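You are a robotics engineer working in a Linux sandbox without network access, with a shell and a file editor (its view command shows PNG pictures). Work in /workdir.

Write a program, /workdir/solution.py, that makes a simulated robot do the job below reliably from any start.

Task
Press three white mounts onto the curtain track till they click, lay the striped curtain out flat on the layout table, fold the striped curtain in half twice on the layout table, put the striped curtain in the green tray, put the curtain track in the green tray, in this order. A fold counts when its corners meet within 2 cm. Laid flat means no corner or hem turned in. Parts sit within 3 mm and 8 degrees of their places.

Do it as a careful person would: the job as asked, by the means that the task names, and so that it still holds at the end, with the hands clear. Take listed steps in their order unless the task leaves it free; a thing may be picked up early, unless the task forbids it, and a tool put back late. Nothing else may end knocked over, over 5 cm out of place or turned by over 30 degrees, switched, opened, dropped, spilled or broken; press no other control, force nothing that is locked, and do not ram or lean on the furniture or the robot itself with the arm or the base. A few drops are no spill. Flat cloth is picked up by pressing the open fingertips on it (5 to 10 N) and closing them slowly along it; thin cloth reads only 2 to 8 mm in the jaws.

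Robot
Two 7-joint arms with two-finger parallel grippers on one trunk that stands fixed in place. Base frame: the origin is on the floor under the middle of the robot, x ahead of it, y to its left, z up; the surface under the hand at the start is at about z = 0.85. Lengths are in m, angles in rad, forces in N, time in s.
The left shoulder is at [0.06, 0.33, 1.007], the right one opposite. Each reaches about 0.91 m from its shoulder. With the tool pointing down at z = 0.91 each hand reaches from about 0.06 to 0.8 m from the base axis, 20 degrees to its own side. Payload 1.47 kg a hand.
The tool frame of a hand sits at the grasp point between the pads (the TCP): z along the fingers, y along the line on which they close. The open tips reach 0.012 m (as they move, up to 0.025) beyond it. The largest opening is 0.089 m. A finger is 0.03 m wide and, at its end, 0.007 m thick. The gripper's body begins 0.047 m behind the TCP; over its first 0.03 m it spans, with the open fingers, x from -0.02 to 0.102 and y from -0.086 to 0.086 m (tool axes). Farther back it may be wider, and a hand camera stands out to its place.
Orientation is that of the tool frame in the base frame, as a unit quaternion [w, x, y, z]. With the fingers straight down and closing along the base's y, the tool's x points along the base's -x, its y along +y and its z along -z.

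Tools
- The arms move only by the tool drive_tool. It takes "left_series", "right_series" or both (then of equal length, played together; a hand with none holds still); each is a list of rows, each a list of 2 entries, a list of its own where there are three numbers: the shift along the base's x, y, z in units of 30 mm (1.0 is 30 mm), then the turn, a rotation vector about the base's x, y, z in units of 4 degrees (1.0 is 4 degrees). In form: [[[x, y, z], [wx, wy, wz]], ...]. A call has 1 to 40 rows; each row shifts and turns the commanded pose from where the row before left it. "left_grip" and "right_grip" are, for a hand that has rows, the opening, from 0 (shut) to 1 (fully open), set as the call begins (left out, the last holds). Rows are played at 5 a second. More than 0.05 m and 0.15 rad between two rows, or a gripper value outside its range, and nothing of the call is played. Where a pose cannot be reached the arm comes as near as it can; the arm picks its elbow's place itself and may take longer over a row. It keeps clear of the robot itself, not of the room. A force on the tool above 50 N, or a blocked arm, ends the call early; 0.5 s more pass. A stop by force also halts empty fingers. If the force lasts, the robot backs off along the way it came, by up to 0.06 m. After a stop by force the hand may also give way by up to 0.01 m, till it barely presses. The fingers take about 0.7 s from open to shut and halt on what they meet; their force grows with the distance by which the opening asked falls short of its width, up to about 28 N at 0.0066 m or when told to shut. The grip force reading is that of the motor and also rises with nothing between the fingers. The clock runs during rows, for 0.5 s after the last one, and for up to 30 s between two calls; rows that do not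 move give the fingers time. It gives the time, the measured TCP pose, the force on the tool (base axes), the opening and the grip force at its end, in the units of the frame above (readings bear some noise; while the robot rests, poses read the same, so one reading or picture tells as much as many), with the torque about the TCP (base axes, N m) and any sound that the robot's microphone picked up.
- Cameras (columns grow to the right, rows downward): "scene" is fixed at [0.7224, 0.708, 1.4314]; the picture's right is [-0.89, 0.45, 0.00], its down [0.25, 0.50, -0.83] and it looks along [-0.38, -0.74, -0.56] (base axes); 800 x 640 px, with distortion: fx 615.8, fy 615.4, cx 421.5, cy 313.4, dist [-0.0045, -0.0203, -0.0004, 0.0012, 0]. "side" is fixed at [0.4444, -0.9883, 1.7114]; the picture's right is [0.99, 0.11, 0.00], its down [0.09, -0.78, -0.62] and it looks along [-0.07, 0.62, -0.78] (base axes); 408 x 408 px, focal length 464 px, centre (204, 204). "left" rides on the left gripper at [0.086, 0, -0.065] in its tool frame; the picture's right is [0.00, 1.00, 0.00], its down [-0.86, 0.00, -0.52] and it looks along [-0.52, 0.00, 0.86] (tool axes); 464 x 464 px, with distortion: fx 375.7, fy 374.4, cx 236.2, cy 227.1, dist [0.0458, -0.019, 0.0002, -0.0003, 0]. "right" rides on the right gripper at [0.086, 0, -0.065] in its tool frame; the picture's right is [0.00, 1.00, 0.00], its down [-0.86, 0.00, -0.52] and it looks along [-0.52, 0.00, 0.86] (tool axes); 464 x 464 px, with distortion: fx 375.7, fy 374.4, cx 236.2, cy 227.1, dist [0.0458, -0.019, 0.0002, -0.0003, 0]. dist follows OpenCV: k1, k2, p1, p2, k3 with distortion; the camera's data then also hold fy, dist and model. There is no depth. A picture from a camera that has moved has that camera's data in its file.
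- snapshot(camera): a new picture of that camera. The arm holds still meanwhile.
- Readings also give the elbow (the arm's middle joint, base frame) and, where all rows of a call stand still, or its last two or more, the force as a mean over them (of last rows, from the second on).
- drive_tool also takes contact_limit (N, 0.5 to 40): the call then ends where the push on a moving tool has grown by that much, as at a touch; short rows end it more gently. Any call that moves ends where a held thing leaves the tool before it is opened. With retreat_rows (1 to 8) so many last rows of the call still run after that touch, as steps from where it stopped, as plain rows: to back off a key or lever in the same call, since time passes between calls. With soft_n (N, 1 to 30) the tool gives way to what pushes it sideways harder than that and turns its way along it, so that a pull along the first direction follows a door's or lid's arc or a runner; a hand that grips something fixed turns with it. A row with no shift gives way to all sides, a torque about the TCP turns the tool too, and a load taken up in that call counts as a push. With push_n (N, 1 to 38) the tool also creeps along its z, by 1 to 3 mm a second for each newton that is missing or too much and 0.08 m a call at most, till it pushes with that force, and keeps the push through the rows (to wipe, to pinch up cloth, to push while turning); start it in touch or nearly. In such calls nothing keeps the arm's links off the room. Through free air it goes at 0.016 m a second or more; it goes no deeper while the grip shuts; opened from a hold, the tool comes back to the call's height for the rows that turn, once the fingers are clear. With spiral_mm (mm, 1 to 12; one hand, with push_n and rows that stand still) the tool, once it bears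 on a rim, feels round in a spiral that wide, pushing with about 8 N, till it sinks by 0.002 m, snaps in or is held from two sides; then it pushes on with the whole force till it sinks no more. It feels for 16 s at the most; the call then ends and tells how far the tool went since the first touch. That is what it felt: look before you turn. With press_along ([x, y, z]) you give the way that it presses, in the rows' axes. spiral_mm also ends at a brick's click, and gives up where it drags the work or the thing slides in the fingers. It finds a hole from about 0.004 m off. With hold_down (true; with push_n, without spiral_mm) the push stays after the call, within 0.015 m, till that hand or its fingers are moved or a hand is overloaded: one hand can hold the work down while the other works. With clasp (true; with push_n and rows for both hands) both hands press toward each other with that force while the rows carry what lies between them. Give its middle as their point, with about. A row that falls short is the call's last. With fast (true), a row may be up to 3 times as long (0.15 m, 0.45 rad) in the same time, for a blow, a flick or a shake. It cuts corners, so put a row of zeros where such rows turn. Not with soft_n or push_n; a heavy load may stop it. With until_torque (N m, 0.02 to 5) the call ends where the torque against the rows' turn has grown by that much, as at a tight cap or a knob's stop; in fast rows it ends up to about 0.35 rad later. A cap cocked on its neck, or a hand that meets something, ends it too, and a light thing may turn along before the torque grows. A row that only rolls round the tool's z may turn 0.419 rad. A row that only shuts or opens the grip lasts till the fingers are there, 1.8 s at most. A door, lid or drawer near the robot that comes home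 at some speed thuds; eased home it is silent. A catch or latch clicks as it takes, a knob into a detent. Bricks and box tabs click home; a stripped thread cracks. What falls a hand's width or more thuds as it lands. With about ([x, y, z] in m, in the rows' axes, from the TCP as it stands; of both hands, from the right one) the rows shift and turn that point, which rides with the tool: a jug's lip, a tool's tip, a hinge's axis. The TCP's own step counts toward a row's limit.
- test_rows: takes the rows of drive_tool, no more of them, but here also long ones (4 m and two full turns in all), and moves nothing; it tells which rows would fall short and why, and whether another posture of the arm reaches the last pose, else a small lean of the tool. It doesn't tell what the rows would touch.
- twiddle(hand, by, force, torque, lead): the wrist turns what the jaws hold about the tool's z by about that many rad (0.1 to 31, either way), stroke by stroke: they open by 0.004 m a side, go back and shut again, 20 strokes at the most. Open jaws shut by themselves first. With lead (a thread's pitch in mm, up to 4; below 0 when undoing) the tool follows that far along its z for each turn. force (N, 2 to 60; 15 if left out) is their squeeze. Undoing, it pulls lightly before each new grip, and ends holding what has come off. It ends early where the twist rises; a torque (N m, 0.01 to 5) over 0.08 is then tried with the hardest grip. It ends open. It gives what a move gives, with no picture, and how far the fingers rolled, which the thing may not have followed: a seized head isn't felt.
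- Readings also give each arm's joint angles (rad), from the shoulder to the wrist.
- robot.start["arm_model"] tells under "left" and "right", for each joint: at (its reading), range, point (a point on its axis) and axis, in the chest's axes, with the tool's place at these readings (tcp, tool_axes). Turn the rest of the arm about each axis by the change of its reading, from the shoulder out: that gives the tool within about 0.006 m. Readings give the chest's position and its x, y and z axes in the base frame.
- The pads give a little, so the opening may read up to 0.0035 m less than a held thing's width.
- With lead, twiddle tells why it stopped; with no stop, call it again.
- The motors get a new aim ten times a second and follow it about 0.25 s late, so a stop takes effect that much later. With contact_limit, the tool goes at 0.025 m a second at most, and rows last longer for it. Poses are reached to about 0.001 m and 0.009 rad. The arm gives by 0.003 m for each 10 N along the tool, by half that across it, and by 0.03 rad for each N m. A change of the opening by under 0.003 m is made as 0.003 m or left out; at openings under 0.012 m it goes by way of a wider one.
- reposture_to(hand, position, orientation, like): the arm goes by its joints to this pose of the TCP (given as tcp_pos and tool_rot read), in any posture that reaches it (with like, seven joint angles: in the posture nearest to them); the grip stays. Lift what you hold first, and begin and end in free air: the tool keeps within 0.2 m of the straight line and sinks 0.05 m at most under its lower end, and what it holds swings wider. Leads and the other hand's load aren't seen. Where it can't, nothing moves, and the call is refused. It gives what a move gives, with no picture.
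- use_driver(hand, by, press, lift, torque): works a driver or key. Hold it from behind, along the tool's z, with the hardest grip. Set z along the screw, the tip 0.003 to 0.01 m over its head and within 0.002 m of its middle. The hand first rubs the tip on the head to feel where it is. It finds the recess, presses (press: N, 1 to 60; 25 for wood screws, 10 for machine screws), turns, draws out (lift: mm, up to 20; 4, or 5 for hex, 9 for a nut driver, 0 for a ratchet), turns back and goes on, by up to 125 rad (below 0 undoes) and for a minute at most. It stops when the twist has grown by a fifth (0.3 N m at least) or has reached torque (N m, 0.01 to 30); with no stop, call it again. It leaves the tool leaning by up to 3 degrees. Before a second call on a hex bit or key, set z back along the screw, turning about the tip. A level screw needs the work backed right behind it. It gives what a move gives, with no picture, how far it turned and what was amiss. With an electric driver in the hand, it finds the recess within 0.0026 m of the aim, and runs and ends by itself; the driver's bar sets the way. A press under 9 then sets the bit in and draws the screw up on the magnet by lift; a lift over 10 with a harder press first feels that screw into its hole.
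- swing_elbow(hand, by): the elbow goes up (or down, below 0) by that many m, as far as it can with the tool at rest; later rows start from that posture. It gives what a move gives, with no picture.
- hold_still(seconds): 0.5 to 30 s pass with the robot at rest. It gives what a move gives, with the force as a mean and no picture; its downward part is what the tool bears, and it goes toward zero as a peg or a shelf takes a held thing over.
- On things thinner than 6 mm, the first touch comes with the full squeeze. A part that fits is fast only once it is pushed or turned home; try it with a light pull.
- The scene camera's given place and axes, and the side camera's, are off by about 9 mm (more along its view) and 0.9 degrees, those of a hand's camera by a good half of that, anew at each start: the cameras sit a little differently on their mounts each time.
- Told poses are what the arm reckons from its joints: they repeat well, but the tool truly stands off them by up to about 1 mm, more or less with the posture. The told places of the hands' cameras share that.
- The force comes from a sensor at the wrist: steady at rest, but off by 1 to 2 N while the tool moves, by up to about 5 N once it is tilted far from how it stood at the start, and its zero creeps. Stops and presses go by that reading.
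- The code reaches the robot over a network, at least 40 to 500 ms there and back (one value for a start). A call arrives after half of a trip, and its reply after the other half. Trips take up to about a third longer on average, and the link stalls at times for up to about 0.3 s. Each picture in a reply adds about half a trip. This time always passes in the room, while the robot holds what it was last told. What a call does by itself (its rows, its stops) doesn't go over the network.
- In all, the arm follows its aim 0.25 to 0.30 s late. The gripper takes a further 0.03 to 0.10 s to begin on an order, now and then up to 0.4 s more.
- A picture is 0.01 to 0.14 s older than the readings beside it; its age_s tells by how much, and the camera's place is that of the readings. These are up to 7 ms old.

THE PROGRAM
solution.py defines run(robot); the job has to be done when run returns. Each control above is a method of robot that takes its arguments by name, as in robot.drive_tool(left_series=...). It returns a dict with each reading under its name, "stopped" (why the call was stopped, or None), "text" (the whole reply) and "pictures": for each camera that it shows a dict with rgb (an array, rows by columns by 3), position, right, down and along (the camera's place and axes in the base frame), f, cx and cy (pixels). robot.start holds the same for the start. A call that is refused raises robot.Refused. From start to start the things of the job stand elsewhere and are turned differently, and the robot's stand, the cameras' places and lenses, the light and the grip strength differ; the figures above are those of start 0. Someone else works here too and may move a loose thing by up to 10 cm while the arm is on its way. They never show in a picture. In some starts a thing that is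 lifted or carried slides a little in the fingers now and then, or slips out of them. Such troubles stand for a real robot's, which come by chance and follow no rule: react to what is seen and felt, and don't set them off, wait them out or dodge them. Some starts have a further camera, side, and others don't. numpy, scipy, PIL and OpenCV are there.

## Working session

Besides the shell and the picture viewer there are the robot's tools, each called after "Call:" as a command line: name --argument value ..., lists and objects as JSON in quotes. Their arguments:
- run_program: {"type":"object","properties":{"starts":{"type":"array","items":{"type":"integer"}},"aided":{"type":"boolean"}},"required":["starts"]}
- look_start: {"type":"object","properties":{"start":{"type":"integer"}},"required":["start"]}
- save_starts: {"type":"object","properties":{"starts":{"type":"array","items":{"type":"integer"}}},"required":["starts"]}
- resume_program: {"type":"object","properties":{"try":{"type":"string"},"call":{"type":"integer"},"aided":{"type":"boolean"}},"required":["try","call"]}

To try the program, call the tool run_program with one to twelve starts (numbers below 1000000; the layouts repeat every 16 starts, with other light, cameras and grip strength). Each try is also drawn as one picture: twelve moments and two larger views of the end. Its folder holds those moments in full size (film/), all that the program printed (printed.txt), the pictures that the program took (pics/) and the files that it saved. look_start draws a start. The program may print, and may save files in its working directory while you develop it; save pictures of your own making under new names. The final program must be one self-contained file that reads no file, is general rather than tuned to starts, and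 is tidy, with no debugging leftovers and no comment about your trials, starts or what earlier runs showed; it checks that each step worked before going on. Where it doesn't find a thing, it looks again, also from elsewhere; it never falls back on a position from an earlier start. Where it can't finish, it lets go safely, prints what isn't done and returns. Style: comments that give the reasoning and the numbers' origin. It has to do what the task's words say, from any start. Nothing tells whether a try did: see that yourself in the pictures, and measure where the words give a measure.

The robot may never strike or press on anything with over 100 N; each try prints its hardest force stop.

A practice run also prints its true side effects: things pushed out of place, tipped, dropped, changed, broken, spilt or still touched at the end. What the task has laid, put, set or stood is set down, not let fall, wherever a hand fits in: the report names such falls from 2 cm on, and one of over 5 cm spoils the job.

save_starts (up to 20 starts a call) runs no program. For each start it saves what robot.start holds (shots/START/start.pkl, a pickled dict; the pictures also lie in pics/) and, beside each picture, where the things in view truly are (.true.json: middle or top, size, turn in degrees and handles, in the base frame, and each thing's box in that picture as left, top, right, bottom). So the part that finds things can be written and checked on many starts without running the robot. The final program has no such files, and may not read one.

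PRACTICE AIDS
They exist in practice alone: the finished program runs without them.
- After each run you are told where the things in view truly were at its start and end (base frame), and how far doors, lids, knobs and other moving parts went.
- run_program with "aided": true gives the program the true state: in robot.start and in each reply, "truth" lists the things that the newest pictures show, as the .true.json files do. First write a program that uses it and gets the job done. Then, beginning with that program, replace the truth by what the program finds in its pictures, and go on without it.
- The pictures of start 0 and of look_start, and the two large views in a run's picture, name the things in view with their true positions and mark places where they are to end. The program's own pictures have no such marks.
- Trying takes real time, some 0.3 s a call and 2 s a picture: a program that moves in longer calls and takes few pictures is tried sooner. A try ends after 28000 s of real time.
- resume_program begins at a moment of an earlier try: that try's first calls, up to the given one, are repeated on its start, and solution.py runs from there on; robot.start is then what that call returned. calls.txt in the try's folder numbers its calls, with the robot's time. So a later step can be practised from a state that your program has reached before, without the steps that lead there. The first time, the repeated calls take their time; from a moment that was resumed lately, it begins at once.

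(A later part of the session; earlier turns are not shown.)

View /workdir/view/m1.png

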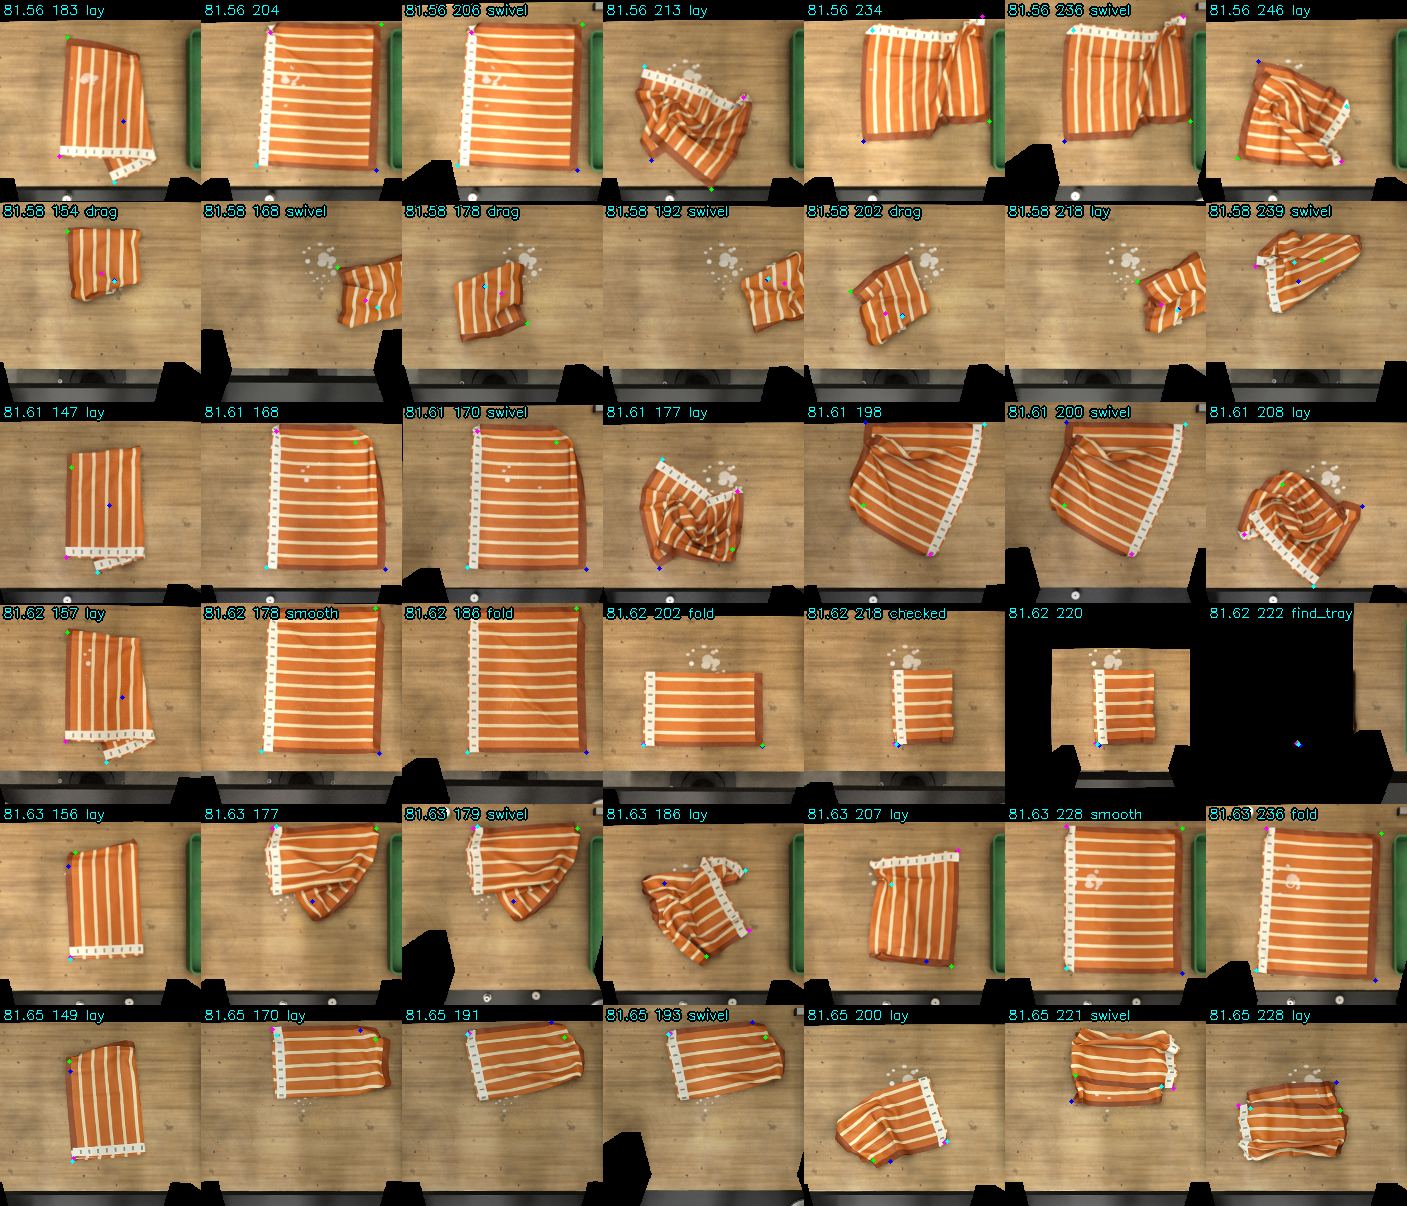

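View /workdir/view/m.png

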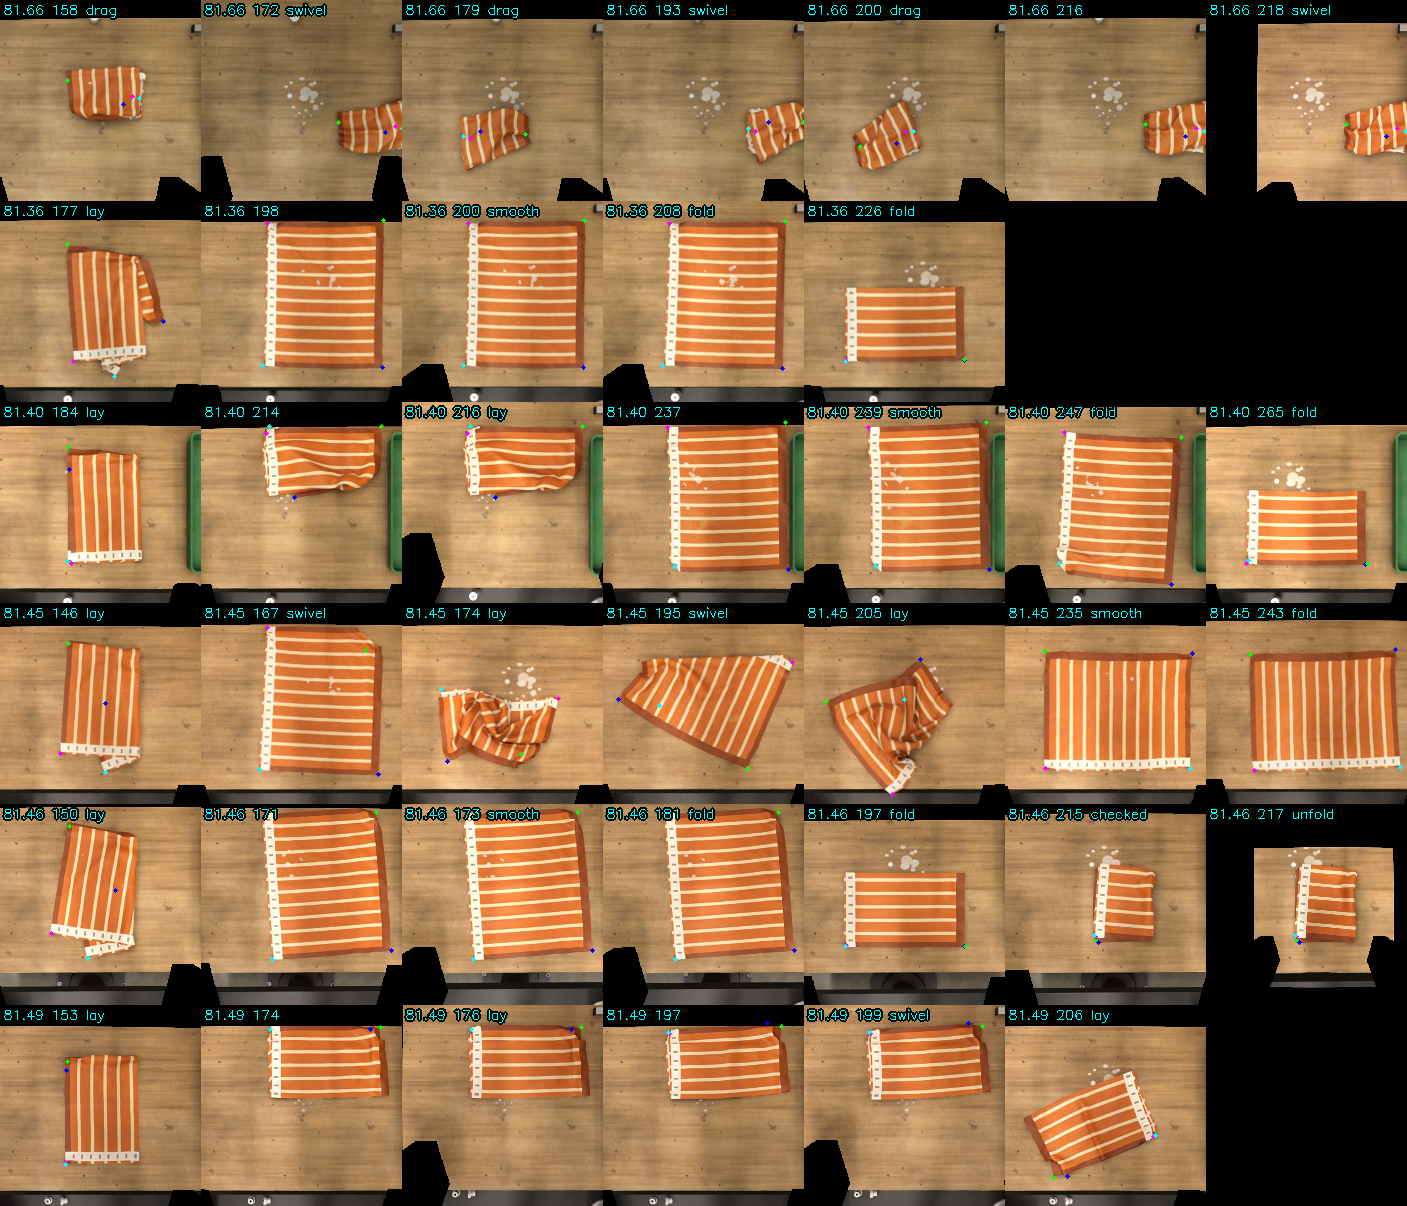

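```bash
cd /workdir; wc -l prog/*; cat prog/70_curtain.py
```

```text
  154 prog/10_base.py
  190 prog/20_pictures.py
  253 prog/30_parts.py
  194 prog/40_cloth.py
  165 prog/50_arms.py
  390 prog/60_track.py
  544 prog/70_curtain.py
   30 prog/80_run.py
 1920 total
# ---------------------------------------------------------------------------------- the curtain

PINCH_Z = TABLE + 0.029     # the fingertips are just above flat cloth
HANDS_APART = 0.172         # the least for two hands with a camera between them


@dataclass
class Pinch:
    """Where the jaws end up. The inner finger stays put while the outer one comes in from the
    side `outward` and gathers an arch of cloth; with no such side both fingers move."""
    pose: Pose
    outward: np.ndarray = (0.0, 0.0)
    opening: float = 0.04
    # For a pinch at one end of an edge:
    along: np.ndarray = None        # the direction in which that edge leaves its corner
    inward: np.ndarray = None       # and that of the other edge
    corner: np.ndarray = None
    bite: tuple = (0.0007, 0.02)    # what the shut jaws should read

    @staticmethod
    def across(corner, k, deep):
        """Across a corner, to carry its edge k. The outer finger sets out from the bare table,
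        or, for a deep pinch, from the cloth."""
        along, inward = corner.edges[k], corner.edges[1 - k]
        outward = -(along + inward) / norm(along + inward)
        xy = corner.xy - (0.058 if deep else 0.034) * outward
        return Pinch(Pose(at_height(xy, PINCH_Z), heading(normal(outward))),
                     outward, 0.04, along, inward, corner.xy)

    @staticmethod
    def astride(end, other, opening, side=0, twist=0.0):
        """Astride a line that is to become a crease, with the fingers just within its one end.
        If only one finger is to move, `side` is 1 for the left one as seen from there, or -1."""
        length = norm(other - end)
        along, aside = (other - end) / length, min((length - HANDS_APART) / 2, 0.018)
        end, yaw = end - side * opening / 2 * normal(along), heading(along) + twist
        return Pinch(Pose(at_height(end + aside * along, PINCH_Z), yaw), side * normal(unit(yaw)),
                     opening, along, normal(along), end)

    def inset(self):
        """How far the jaws are from the corner: along the edge, and into the cloth."""
        return np.linalg.solve(np.array([self.along, self.inward]).T, self.pose.p[:2] - self.corner)

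    def slant(self):
        """The angle between the jaws and the edge."""
        return math.asin(min(abs(self.outward @ self.along), 1))

    def opened(self, gap):
        return self.pose.shifted(np.multiply(self.outward, gap / 2))


@dataclass
class Edge:
    """An edge of the curtain as two hands carry it."""
    middle: np.ndarray      # between the two TCPs
    direction: float        # from the right hand to the left
    gap: float
    trail: float            # 1: the cloth lies to the left of that direction, 0: it hangs

    def moved(self, ahead, height, trail=0.0):
        """Shifted to the right of its direction, which as a rule is away from the robot, with
        the fingertips that high."""
        xy = self.middle[:2] - ahead * normal(unit(self.direction))
        return replace(self, trail=trail, middle=at_height(xy, TABLE + TIP + height))

    def turned(self, angle):
        return replace(self, direction=self.direction + angle)


@dataclass
class Hold:
    """A way for the two hands to take an edge or a crease by its ends."""
    pinches: dict
    turns: dict         # half turns by which each hand differs from having its camera outside
    length: float       # of the edge
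    drop: float         # of the cloth, from that edge to the opposite one
    cost: float

    def insets(self):
        return np.array([self.pinches[hand].inset() for hand in HANDS])

    def free(self):
        """The length of cloth that hangs from the jaws."""
        return self.drop - self.insets()[:, 1].mean()

    def gap(self):
        return norm(self.pinches['left'].pose.p - self.pinches['right'].pose.p)

    def pose(self, hand, edge):
        """The jaws are parallel to cloth that hangs, and turn back to their slant as it trails."""
        side, pinch, across = SIDE[hand], self.pinches[hand], unit(edge.direction)
        deeper, swing = pinch.inset()[1] - self.insets()[:, 1].mean(), edge.trail * PI / 2
        offset = at_height(side * edge.gap / 2 * across + deeper * math.sin(swing) * normal(across),
                           -deeper * math.cos(swing))
        yaw = edge.direction + PI * (side > 0) + side * edge.trail * pinch.slant()
        return within_reach(hand, Pose(edge.middle + offset, yaw + PI * self.turns[hand]))

    def poses(self, edge):
        return {hand: self.pose(hand, edge) for hand in HANDS}

    def through(self, *edges):
        return {hand: [self.pose(hand, edge) for edge in edges] for hand in HANDS}


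def collide(left, right):
    """Whether two upright hands would touch, each taken as discs round wrist, camera and links."""
    body = ((0, 0, 0.058), (-0.075, 0, 0.033), (0, 0.05, 0.03), (0, -0.05, 0.03))
    discs = [[(pose.p[:2] + along * unit(pose.yaw) + aside * normal(unit(pose.yaw)), radius)
              for along, aside, radius in body] for pose in (left, right)]
    return any(norm(a - b) < ra + rb for (a, ra), (b, rb) in product(*discs))


def wheel(start, end):
    """Paths on which two hands wheel about their middle. On straight ones they would close in."""
    spans = [(poses['left'].p - poses['right'].p)[:2] for poses in (start, end)]
    paths = {hand: [] for hand in HANDS}
    for t in (0.25, 0.5, 0.75, 1):
        span = (1 - t) * spans[0] + t * spans[1]
        short = (1 - t) * norm(spans[0]) + t * norm(spans[1]) - norm(span)
        for hand in HANDS:
            outward = SIDE[hand] * span / norm(span)
            paths[hand].append(start[hand].toward(end[hand], t).shifted(short / 2 * outward))
    return paths


def holds(pinches, length, drop, cost=0.0):
    """The ways in which both arms can take these two pinches and then hold them side by side."""
    for pair in (dict(zip(HANDS, pinches)), dict(zip(HANDS, pinches[::-1]))):
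        turn = wrap(PI / 2 - heading(pair['left'].corner - pair['right'].corner))
        taken, turns = {}, {}
        for hand, pinch in pair.items():
            # The edge has to end up running straight across to the other hand.
            hanging = Pose([0.3, 0.14 * SIDE[hand], 0.9], PI / 2 + PI * (hand == 'left'))
            change = wrap(2 * (heading(pinch.along) - pinch.pose.yaw)) / 2 + turn \
                + wrap(-SIDE[hand] * PI / 2 - heading(pinch.along) - turn)
            for extra in (PI, 0):
                way = replace(pinch, pose=legal(hand, replace(pinch.pose, yaw=pinch.pose.yaw + extra)))
                count = round((way.pose.yaw + change - hanging.yaw) / PI)
                end = replace(hanging, yaw=hanging.yaw + PI * count)
                if feasible(hand, way.pose, way.opened(way.opening), end) \
                        and abs(legal(hand, end).yaw - end.yaw) < 1 \
                        and (hand not in turns or count % 2 == 0):
                    taken[hand], turns[hand] = way, count
        if len(turns) == 2 and abs(turn) < 1.9 and not collide(*(way.pose for way in taken.values())):
            yield Hold(taken, turns, length, drop, cost + 0.2 * abs(turn))


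def cheapest(ways):
    return min(ways, key=lambda hold: hold.cost, default=None)


def lay_hold(cloth, table):
    """A way to lift the curtain by an edge; a straight, short edge is the best."""
    ways = []
    for a, b, doubt in cloth.edges():
        short = a.taped != b.taped
        length, drop = (CLOTH_SHORT, CLOTH_LONG) if short else (CLOTH_LONG, CLOTH_SHORT)
        pinches = [Pinch.across(a, 0, short or not a.clear),
                   Pinch.across(b, 1, not (short and b.clear))]
        if norm(b.xy - a.xy) < length + 0.025 \
                and table.room(np.array([pinch.opened(0.08).p[:2] for pinch in pinches])) > 0.01:
            # Taken the other way round it would land on its back, with these corners turned in.
            ways += [hold for hold in holds(pinches, length, drop, doubt + (not short))
                     if hold.pinches['right'].corner is a.xy]
    return cheapest(ways)


def first_fold_hold(cloth):
    """A way to take the flat curtain by the line that halves its long sides."""
    box = cloth.quadrangle()[0]
    a, b, c, d = np.roll(box, int(norm(box[1] - box[0]) < norm(box[2] - box[1])), 0)
    long, short = (b - a + c - d) / 2, (c + d - a - b) / 2
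    # A pucker near one end misleads the outline but not the stripes, which count the more.
    right, left = (cloth.between_stripes(box.mean(0) + way * 0.36 * short, long / norm(long))
                   for way in (-1, 1))
    stripes = heading(left - right)
    along = unit(stripes + 0.3 * wrap(heading(normal(long)) - stripes))
    length = abs(short @ along)
    ends = [(left + right + way * length * along) / 2 for way in (-1, 1)]
    pinches = [Pinch.astride(*ends, 0.037), Pinch.astride(*ends[::-1], 0.037)]
    return cheapest(holds(pinches, length, norm(long) / 2 - 0.02))


def second_fold_hold(cloth, wider):
    """A way to take the once folded curtain by the middle of its open edges and of its crease.

    At the open edges both layers have to be gathered alike. Under 45 mm of opening the lower
    one is missed (the jaws then read under 3 mm), over 50 mm the upper one is drawn in by 15 mm
    more than the lower. The left finger rests, so that the layers cannot slide as a whole.
    """
    box = sorted(cloth.quadrangle()[0], key=lambda xy: xy[0])
    # The outline's middle lies 1.5 mm to the left of that of the corners.
    near, far = (np.mean(side, 0) - (0, 0.0015) for side in (box[:2], box[2:]))
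    pinches = [replace(Pinch.astride(near, far, 0.047 + wider, -1, -0.2), bite=(0.0029, 0.006)),
               replace(Pinch.astride(far, near, 0.047, 1), bite=(0.0007, 0.006))]
    return cheapest(hold for hold in holds(pinches, norm(far - near), CLOTH_SHORT / 2 - 0.013)
                    if hold.turns['left'] == 0)


def unfold_hold(cloth):
    """A way to take only the top layer of the folded curtain, 40 mm inside its left edge."""
    near, far = sorted(sorted(cloth.quadrangle()[0], key=lambda xy: xy[1])[2:], key=lambda xy: xy[0])
    inside = 0.04 * normal(near - far) / norm(near - far)
    pinches = [Pinch.astride(near + inside, far + inside, 0.035, 1),
               Pinch.astride(far + inside, near + inside, 0.035, -1)]
    return cheapest(hold for hold in holds(pinches, norm(far - near), CLOTH_SHORT - 0.02)
                    if hold.pinches['left'].corner is pinches[0].corner)


class CurtainWork:
    """Laying out, folding and stowing the striped curtain."""

    def __init__(self, arms, table):
        self.arms, self.table = arms, table
        self.near = table.plan.xy[table.to_curtain == 0].mean(0)    # where to look for it first
        self.handled = False

    def look(self, height=1.33):
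        """The curtain from above, with the hands clear of it."""
        for attempt in range(4):
            hand = 'left' if self.near[1] > -0.12 else 'right'
            x = np.clip(self.near[0] - (height - 0.9) / 5.4, 0.32, 0.46)
            self.arms.travel({hand: overhead((x, self.near[1]), height)})
            pictures = [self.arms.look(hand)]
            if not self.handled:    # the surveys do not always reach the table's edge
                self.table.edge = min(self.table.edge, Table(pictures).edge)
            cloth = Cloth(pictures, self.near, self.table)
            if not cloth.found:
                cloth = Cloth(self.arms.survey(attempt), (0.5, 0), self.table)
            if cloth.found:
                self.near = cloth.centre
                if cloth.whole or attempt:
                    return cloth
            height = 1.33
        raise GiveUp('the curtain is nowhere to be seen')

    # -- handling cloth

    def holding(self, hands):
        return all(0.0007 < self.arms.width(hand) < 0.02 for hand in hands)

    def work_jaws(self, pinches, shares, force):
        """Open or shut the jaws in steps, pressing on the table, with the inner fingers at rest."""
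        for share in shares:
            gaps = {hand: min(share * pinch.opening, OPEN) for hand, pinch in pinches.items()}
            self.arms.move({hand: pinch.opened(gaps[hand]).z(self.arms.pose(hand).p[2])
                            for hand, pinch in pinches.items()}, gaps, push_n=force)

    def pinch(self, pinches, forces=(7, 10, 10)):
        """Take the cloth. A hand that gets none tries again, wider and with the next force,
        while the other holds on, for every pinch leaves a crease."""
        arms, todo = self.arms, pinches
        for hand, pinch in pinches.items():
            pinch.pose = legal(hand, pinch.pose)
        for attempt, force in enumerate(forces):
            opening = {hand: pinches[hand].opening if hand in pinches else OPEN for hand in HANDS}
            poses = {hand: pinch.opened(pinch.opening) for hand, pinch in todo.items()}
            if attempt:
                arms.move({hand: pose.up(0.03) for hand, pose in poses.items()}, opening, rest=1)
            elif not arms.travel({hand: pose.z(0.945) for hand, pose in poses.items()}, opening):
                return False
            arms.move(poses, step=0.03)
            arms.stay(todo, rest=2, push_n=force)
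            self.work_jaws(todo, (0.75, 0.5, 0.25, 0), force)
            arms.move({hand: arms.pose(hand).up(0.008) for hand in todo}, rest=2)
            todo = {hand: pinch for hand, pinch in todo.items()
                    if not pinch.bite[0] < arms.width(hand) < pinch.bite[1]}
            if not todo:
                self.handled = True
                return True
            if attempt + 1 == len(forces):
                break
            if self.holding(todo):
                self.unpinch(todo, force)
            arms.move({hand: arms.pose(hand).up(0.03) for hand in todo})
            for pinch in todo.values():
                pinch.pose, pinch.opening = pinch.opened(-0.008), pinch.opening + 0.008
        # An arch stands some 15 mm before it follows the fingers, so they open that much wider.
        self.unpinch({hand: replace(pinch, opening=pinch.opening + 0.018)
                      for hand, pinch in pinches.items()}, force)
        arms.rise()
        return False

    def unpinch(self, pinches, force=6.5):
        """Press on the cloth, and let the opening fingers stroke the arches flat."""
        self.arms.move({hand: pinch.opened(0) for hand, pinch in pinches.items()})
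        self.arms.stay(pinches, rest=2, push_n=force)
        self.work_jaws(pinches, (0.33, 0.67, 1), force)

    def release(self, hands, opening=0.06):
        """Open, so that the arch in the jaws can spread, and lift the hands away."""
        self.arms.stay(hands, opening)
        self.arms.rise()

    def lead(self, paths, **options):
        """Move the held cloth; if it slips from a hand, lower it onto the table and let go."""
        arms = self.arms
        arms.move(paths, step=0.03, **options)
        if self.holding(paths):
            return True
        if any(self.holding([hand]) for hand in paths):
            ahead = (0.5 - np.mean([arms.pose(hand).p[0] for hand in paths]), 0)
            arms.move({hand: arms.pose(hand).shifted(ahead).z(PINCH_Z + 0.02) for hand in paths})
        self.release(paths)
        return False

    def hang(self, hold, y, gap):
        """Lift the held cloth till it hangs free, just beyond the table's near edge. Returns
        where the hands then are, or None if it has slipped."""
        free = hold.free()
        top = Edge(np.array([self.table.edge, y, 0]), PI / 2, gap, 0).moved(-0.045, free + 0.03)
        if free < 0.25:
            lift, via = top.middle[2], top
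        else:       # the arms get that high only near the robot
            lift, via = 0.95, top.moved(0.11, free - 0.03)
        lifted = {hand: self.arms.pose(hand).z(lift) for hand in HANDS}
        paths = wheel(lifted, hold.poses(via))
        self.near = np.array([self.table.edge + 0.2, y])
        paths = {hand: [lifted[hand], *paths[hand], hold.pose(hand, top)] for hand in HANDS}
        return top if self.lead(paths, rest=2) else None

    def comb(self, hold, top, path):
        """Let the cloth's end down past the table's edge and draw it along the path. Set down on
        the top, a hem that curls the wrong way would turn under; the edge combs it out."""
        return self.lead(hold.through(top, top.moved(0, hold.free() - 0.04))) \
            and self.lead(hold.through(*path))

    def draw_out(self, hold, top):
        """Draw the hanging curtain out so that it trails flat, and stroke the pinches out."""
        end = top.moved(0.1 + hold.free(), 0.02, 1)     # the corners hang 19 mm out of the jaws
        via = end.moved(-0.24, 0.07, 0.5)
        # Drawn straight, the cloth trails 0.1 rad askew; the hands veer by as much against it.
        via.middle[1] -= 0.024
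        end.middle[1] -= 0.048
        if not self.comb(hold, top, [via, end]):
            return False
        pinches = {}
        for hand, pose in hold.poses(end).items():
            closing = normal(unit(pose.yaw))
            pinches[hand] = Pinch(pose.z(PINCH_Z), closing * np.sign(closing[0]),
                                  hold.pinches[hand].opening / 2 + 0.04)
        self.unpinch(pinches)
        self.arms.rise()
        return True

    # -- laying out

    def drag(self, cloth):
        """Draw the heap out by the right end of its tape, which frees the two left corners. The
        corners that trail come to lie 0.17 m nearer and 0.13 m farther than the hand."""
        spots = [xy for xy in cloth.tape_ends() + [cloth.centre] if xy[0] > self.table.edge + 0.03
                 and reach_room('left', Pose(at_height(xy, 0.945), 0)) > 0.008]
        goal = max(grid([self.table.edge + 0.21], np.arange(-0.24, -0.165, 0.01)),
                   key=lambda xy: min(self.table.room(xy[None]), 0.06) - 0.1 * xy[1]
                   + min(reach_room('left', Pose(at_height(xy, CLEAR), 0)), 0.01))
        start = spots[0] if spots else max(cloth.outline, key=lambda xy: xy[0]) - (0.03, 0)
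        if self.pinch({'left': Pinch(Pose(at_height(start, PINCH_Z), PI / 2), opening=0.035)}):
            here = self.arms.pose('left')
            if self.lead({'left': [here.z(0.905), here.at(at_height(goal, 0.905))]}):
                self.release(['left'])

    def swivel(self, cloth):
        """Give the curtain's middle half a turn under the open fingertips. Its corners follow by
        a quarter turn and stay flat, so the near edge comes to the left, where it can be taken."""
        arms, goal = self.arms, np.array([self.table.edge + 0.19, 0.04])
        hand = 'left' if cloth.centre[1] > 0 else 'right'
        yaw = azimuth(hand, goal) + SIDE[hand] * PI
        start = Pose(at_height(cloth.centre, TABLE + 0.018), yaw + PI / 2)  # open tips reach 13 mm
        arms.travel({hand: start.z(CLEAR)})
        arms.move({hand: start})
        arms.stay([hand], rest=2, push_n=5)
        arms.move({hand: Pose(at_height(goal, arms.pose(hand).p[2]), yaw - PI / 2)}, push_n=5)
        arms.rise()
        self.near = goal

    def pull_aside(self, track):
        """Move the heap by 8 cm, to where there is most room."""
        cloth = self.look()
        shift = max(ring(0, 0.08), key=lambda shift: min(
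            self.table.room(cloth.outline + shift), track.distance(cloth.outline + shift).min()))
        if self.pinch({'left': Pinch(Pose(at_height(cloth.centre, PINCH_Z), PI))}):
            lifted = self.arms.pose('left').z(CLEAR)
            if self.lead({'left': [lifted, lifted.shifted(shift).z(0.92)]}):
                self.release(['left'])

    def lay(self, hold):
        """Hang the curtain from an edge, pull that edge taut, and draw it out."""
        arms, full = self.arms, hold.length - hold.insets()[:, 0].sum()
        gap = max(min(hold.gap(), full) - 0.012, 0.215)     # slack, but with room for the hands
        top = self.pinch(hold.pinches) and self.hang(hold, 0, gap)
        if not top:
            return False
        arms.move(hold.through(replace(top, gap=full + 0.02)), contact_limit=3)
        top.gap = (arms.pose('left').p - arms.pose('right').p)[1] - 0.004
        return self.draw_out(hold, top)

    def smooth(self, cloth):
        """Stroke the near edge taut with the shut fingertips, and sideways till the curtain is
        square: it shears easily, and the halves of a sheared curtain would not meet."""
        arms, box = self.arms, cloth.quadrangle()[0]
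        right, left = sorted(sorted(box, key=lambda xy: xy[0])[:2], key=lambda xy: xy[1])
        along = (left - right) / norm(left - right)
        shear = along @ (box.mean(0) - (left + right) / 2) / (CLOTH_LONG / 2)
        shift = np.clip(1.2 * shear, -0.04, 0.04)       # the far edge follows in part
        starts = {hand: Pose(at_height(xy - 0.03 * SIDE[hand] * along - 0.025 * normal(along), PINCH_Z),
                             heading(normal(along))) for hand, xy in zip(HANDS, (left, right))}
        if arms.travel({hand: pose.z(0.945) for hand, pose in starts.items()}, 0):
            arms.move({hand: legal(hand, pose) for hand, pose in starts.items()}, step=0.03)
            arms.stay(HANDS, rest=2, push_n=6)
            arms.move({hand: arms.pose(hand).shifted((shift + 0.009 * SIDE[hand]) * along)
                       for hand in HANDS}, step=0.005, rest=2, push_n=6)
        arms.rise()

    def lay_flat(self):
        """The curtain lying flat, where it can be folded."""
        lays, dragged = 0, False        # lays in a row; whether the last step was a drag
        for attempt in range(14):
            cloth = self.look()
            if cloth.flaw(0) < 0.016 + 0.001 * attempt and first_fold_hold(cloth):
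                return cloth
            hold = lay_hold(cloth, self.table)
            # A corner that is turned in stays so if it is pinched, and only those that trail are
            # combed out. So if laying leaves a far corner in doubt, the near ones are taken next.
            if lays > 1 or lays and (hold is None or hold.cost > 0.8) or dragged and hold is None:
                self.swivel(cloth)
                lays, dragged = 0, False
            elif self.handled and hold:
                lays, dragged = lays + (1 if self.lay(hold) else 2), False
            else:
                self.drag(cloth)
                dragged = self.handled
        raise GiveUp('it does not lie flat')

    # -- folding: the curtain is lifted by its middle, so that the halves hang side by side, and
    # is drawn out flat again. No finger comes near the corners, so they lie as they hung.

    def fold(self, hold, y, path):
        """Hang the cloth from the hold at y, and draw it along `path(where it meets the table)`."""
        top = hold and self.pinch(hold.pinches, (7,)) and self.hang(hold, y, hold.gap())
        if top:
            edges = path(top.moved(0.05, hold.free() - 0.04))
            if self.comb(hold, top, edges):
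                self.release(HANDS, 0.025)
                self.near = edges[-1].moved(-hold.free() / 2, 0).middle[:2]

    def first_fold(self, cloth):
        """The crease comes to lie across the table, on the far side."""
        for _ in range(3):
            hold = first_fold_hold(cloth)
            self.fold(hold, 0, lambda edge: [edge, edge.moved(hold.free() + 0.07, 0.014)])
            cloth = self.look()
            if cloth.flaw(0) > 0.04:    # else the pinches took nothing
                break
        return cloth

    def second_fold(self, cloth):
        """The packet is steered round by a quarter turn, so that its crease faces the tray."""
        def path(edge):
            edges = [edge]
            for _ in range(6):      # held 85 mm high, the layers do not slide on one another
                edges.append(edges[-1].turned(-PI / 24).moved(0.047, 0.085).turned(-PI / 24))
            return edges + [edges[-1].moved(0.057, 0.014)]

        for wider in (0, 0.002, 0.005, 0.01):
            self.fold(second_fold_hold(cloth, wider), 0.12, path)
            cloth = self.look()
            if cloth.flaw(1) > 0.04:
                break
        return cloth

    def unfold(self, cloth):
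        """Lay a badly folded curtain out by the left edge of its top layer. The rest falls open as
        it hangs, and a whole short edge comes to lie on the left, where it can be taken."""
        hold = unfold_hold(cloth)
        top = hold and self.pinch(hold.pinches) and self.hang(hold, 0.04, hold.gap())
        if top:
            self.draw_out(hold, top)

    def corners_meet(self, attempt):
        packet = self.look(1.08)
        return packet if packet.flaw(2) < (0.007, 0.008, 0.01, 0.013)[min(attempt, 3)] else None

    def fold_twice(self):
        """Lay the curtain out and fold it, all over again if its corners do not meet."""
        for attempt in range(5):
            self.smooth(self.lay_flat())
            cloth = self.first_fold(self.look())
            if cloth.flaw(1) < 0.015:
                cloth = self.second_fold(cloth)
                packet = cloth.flaw(2) < 0.03 and self.corners_meet(attempt)
                if packet:
                    return packet
            if min(cloth.flaw(1), cloth.flaw(2)) < 0.05:
                self.unfold(cloth)
        raise GiveUp('its corners do not meet')

    # -- stowing

    def tray(self):
        for attempt in range(3):
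            pictures = look_at_tray(self.arms) + (self.arms.survey(attempt) if attempt else [])
            tray = find_tray(pictures, (0.46, -0.48))
            if tray:
                return tray
        raise GiveUp('the tray is nowhere to be seen')

    def tow(self, cloth, tray):
        """Draw the packet by the middle of its second crease over the rim and into the tray.
        It stays low and under tension all the way; if it hung, its layers would part."""
        box = cloth.quadrangle()[0]
        sides = [(box[k - 1], box[k]) for k in range(4)
                 if norm(box[k] - box[k - 1]) > norm(box[k - 1] - box[k - 2])]
        a, b = max(sides, key=lambda side: sum(side) @ (1, -1))
        inward = normal(b - a) / norm(b - a)
        # From the bare table to 24 mm inside the crease: that takes both of its layers, no more.
        pose = Pose(at_height((a + b) / 2 + 0.024 * inward, PINCH_Z), heading(a - b))
        if not self.pinch({'right': Pinch(pose, -inward, 0.04, bite=(0.0007, 0.006))}):
            return
        start, entry = self.arms.pose('right'), tray.across(0.14)
        way = 0.4 * norm(start.p[:2] - entry)
        # A Bezier curve that sets out square to the crease and comes in square to the tray's side.
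        knots = np.array([start.p[:2], start.p[:2] - way * inward, tray.across(0.14 + way), entry])
        points = [np.array([(1 - t) ** 3, 3 * t * (1 - t) ** 2, 3 * t * t * (1 - t), t ** 3]) @ knots
                  for t in np.linspace(0, 1, 12)[1:]]
        path, tail = [], start.p[:2] + 0.1 * inward
        for xy in points + [tray.across(v) for v in np.linspace(0.11, -0.04, 6)]:
            # The packet follows like a trailer, a third of it dragging, and the jaws turn with it.
            tail = xy + 0.1 * (tail - xy) / norm(tail - xy)
            height = min(0.01 + 1.3 * norm(xy - start.p[:2]), 0.115)
            path.append(Pose(at_height(xy, TABLE + TIP + height),
                             start.yaw + wrap(heading(tail - xy) - heading(inward))))
        end = path[-1].at(at_height(tray.across(-0.09), TABLE + TIP + 0.02))
        if all(self.lead({'right': leg}) for leg in (path[:6], path[6:], [end])):
            self.release(['right'])
        self.near = self.arms.pose('right').p[:2] + (0, 0.08)

    def stow(self, cloth):
        """Bring the packet into the tray."""
        for _ in range(3):
            self.tow(cloth, self.tray())
            cloth = self.look()
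            if self.tray().holds(cloth.outline):
                return
        raise GiveUp('it is not wholly in the tray')
```

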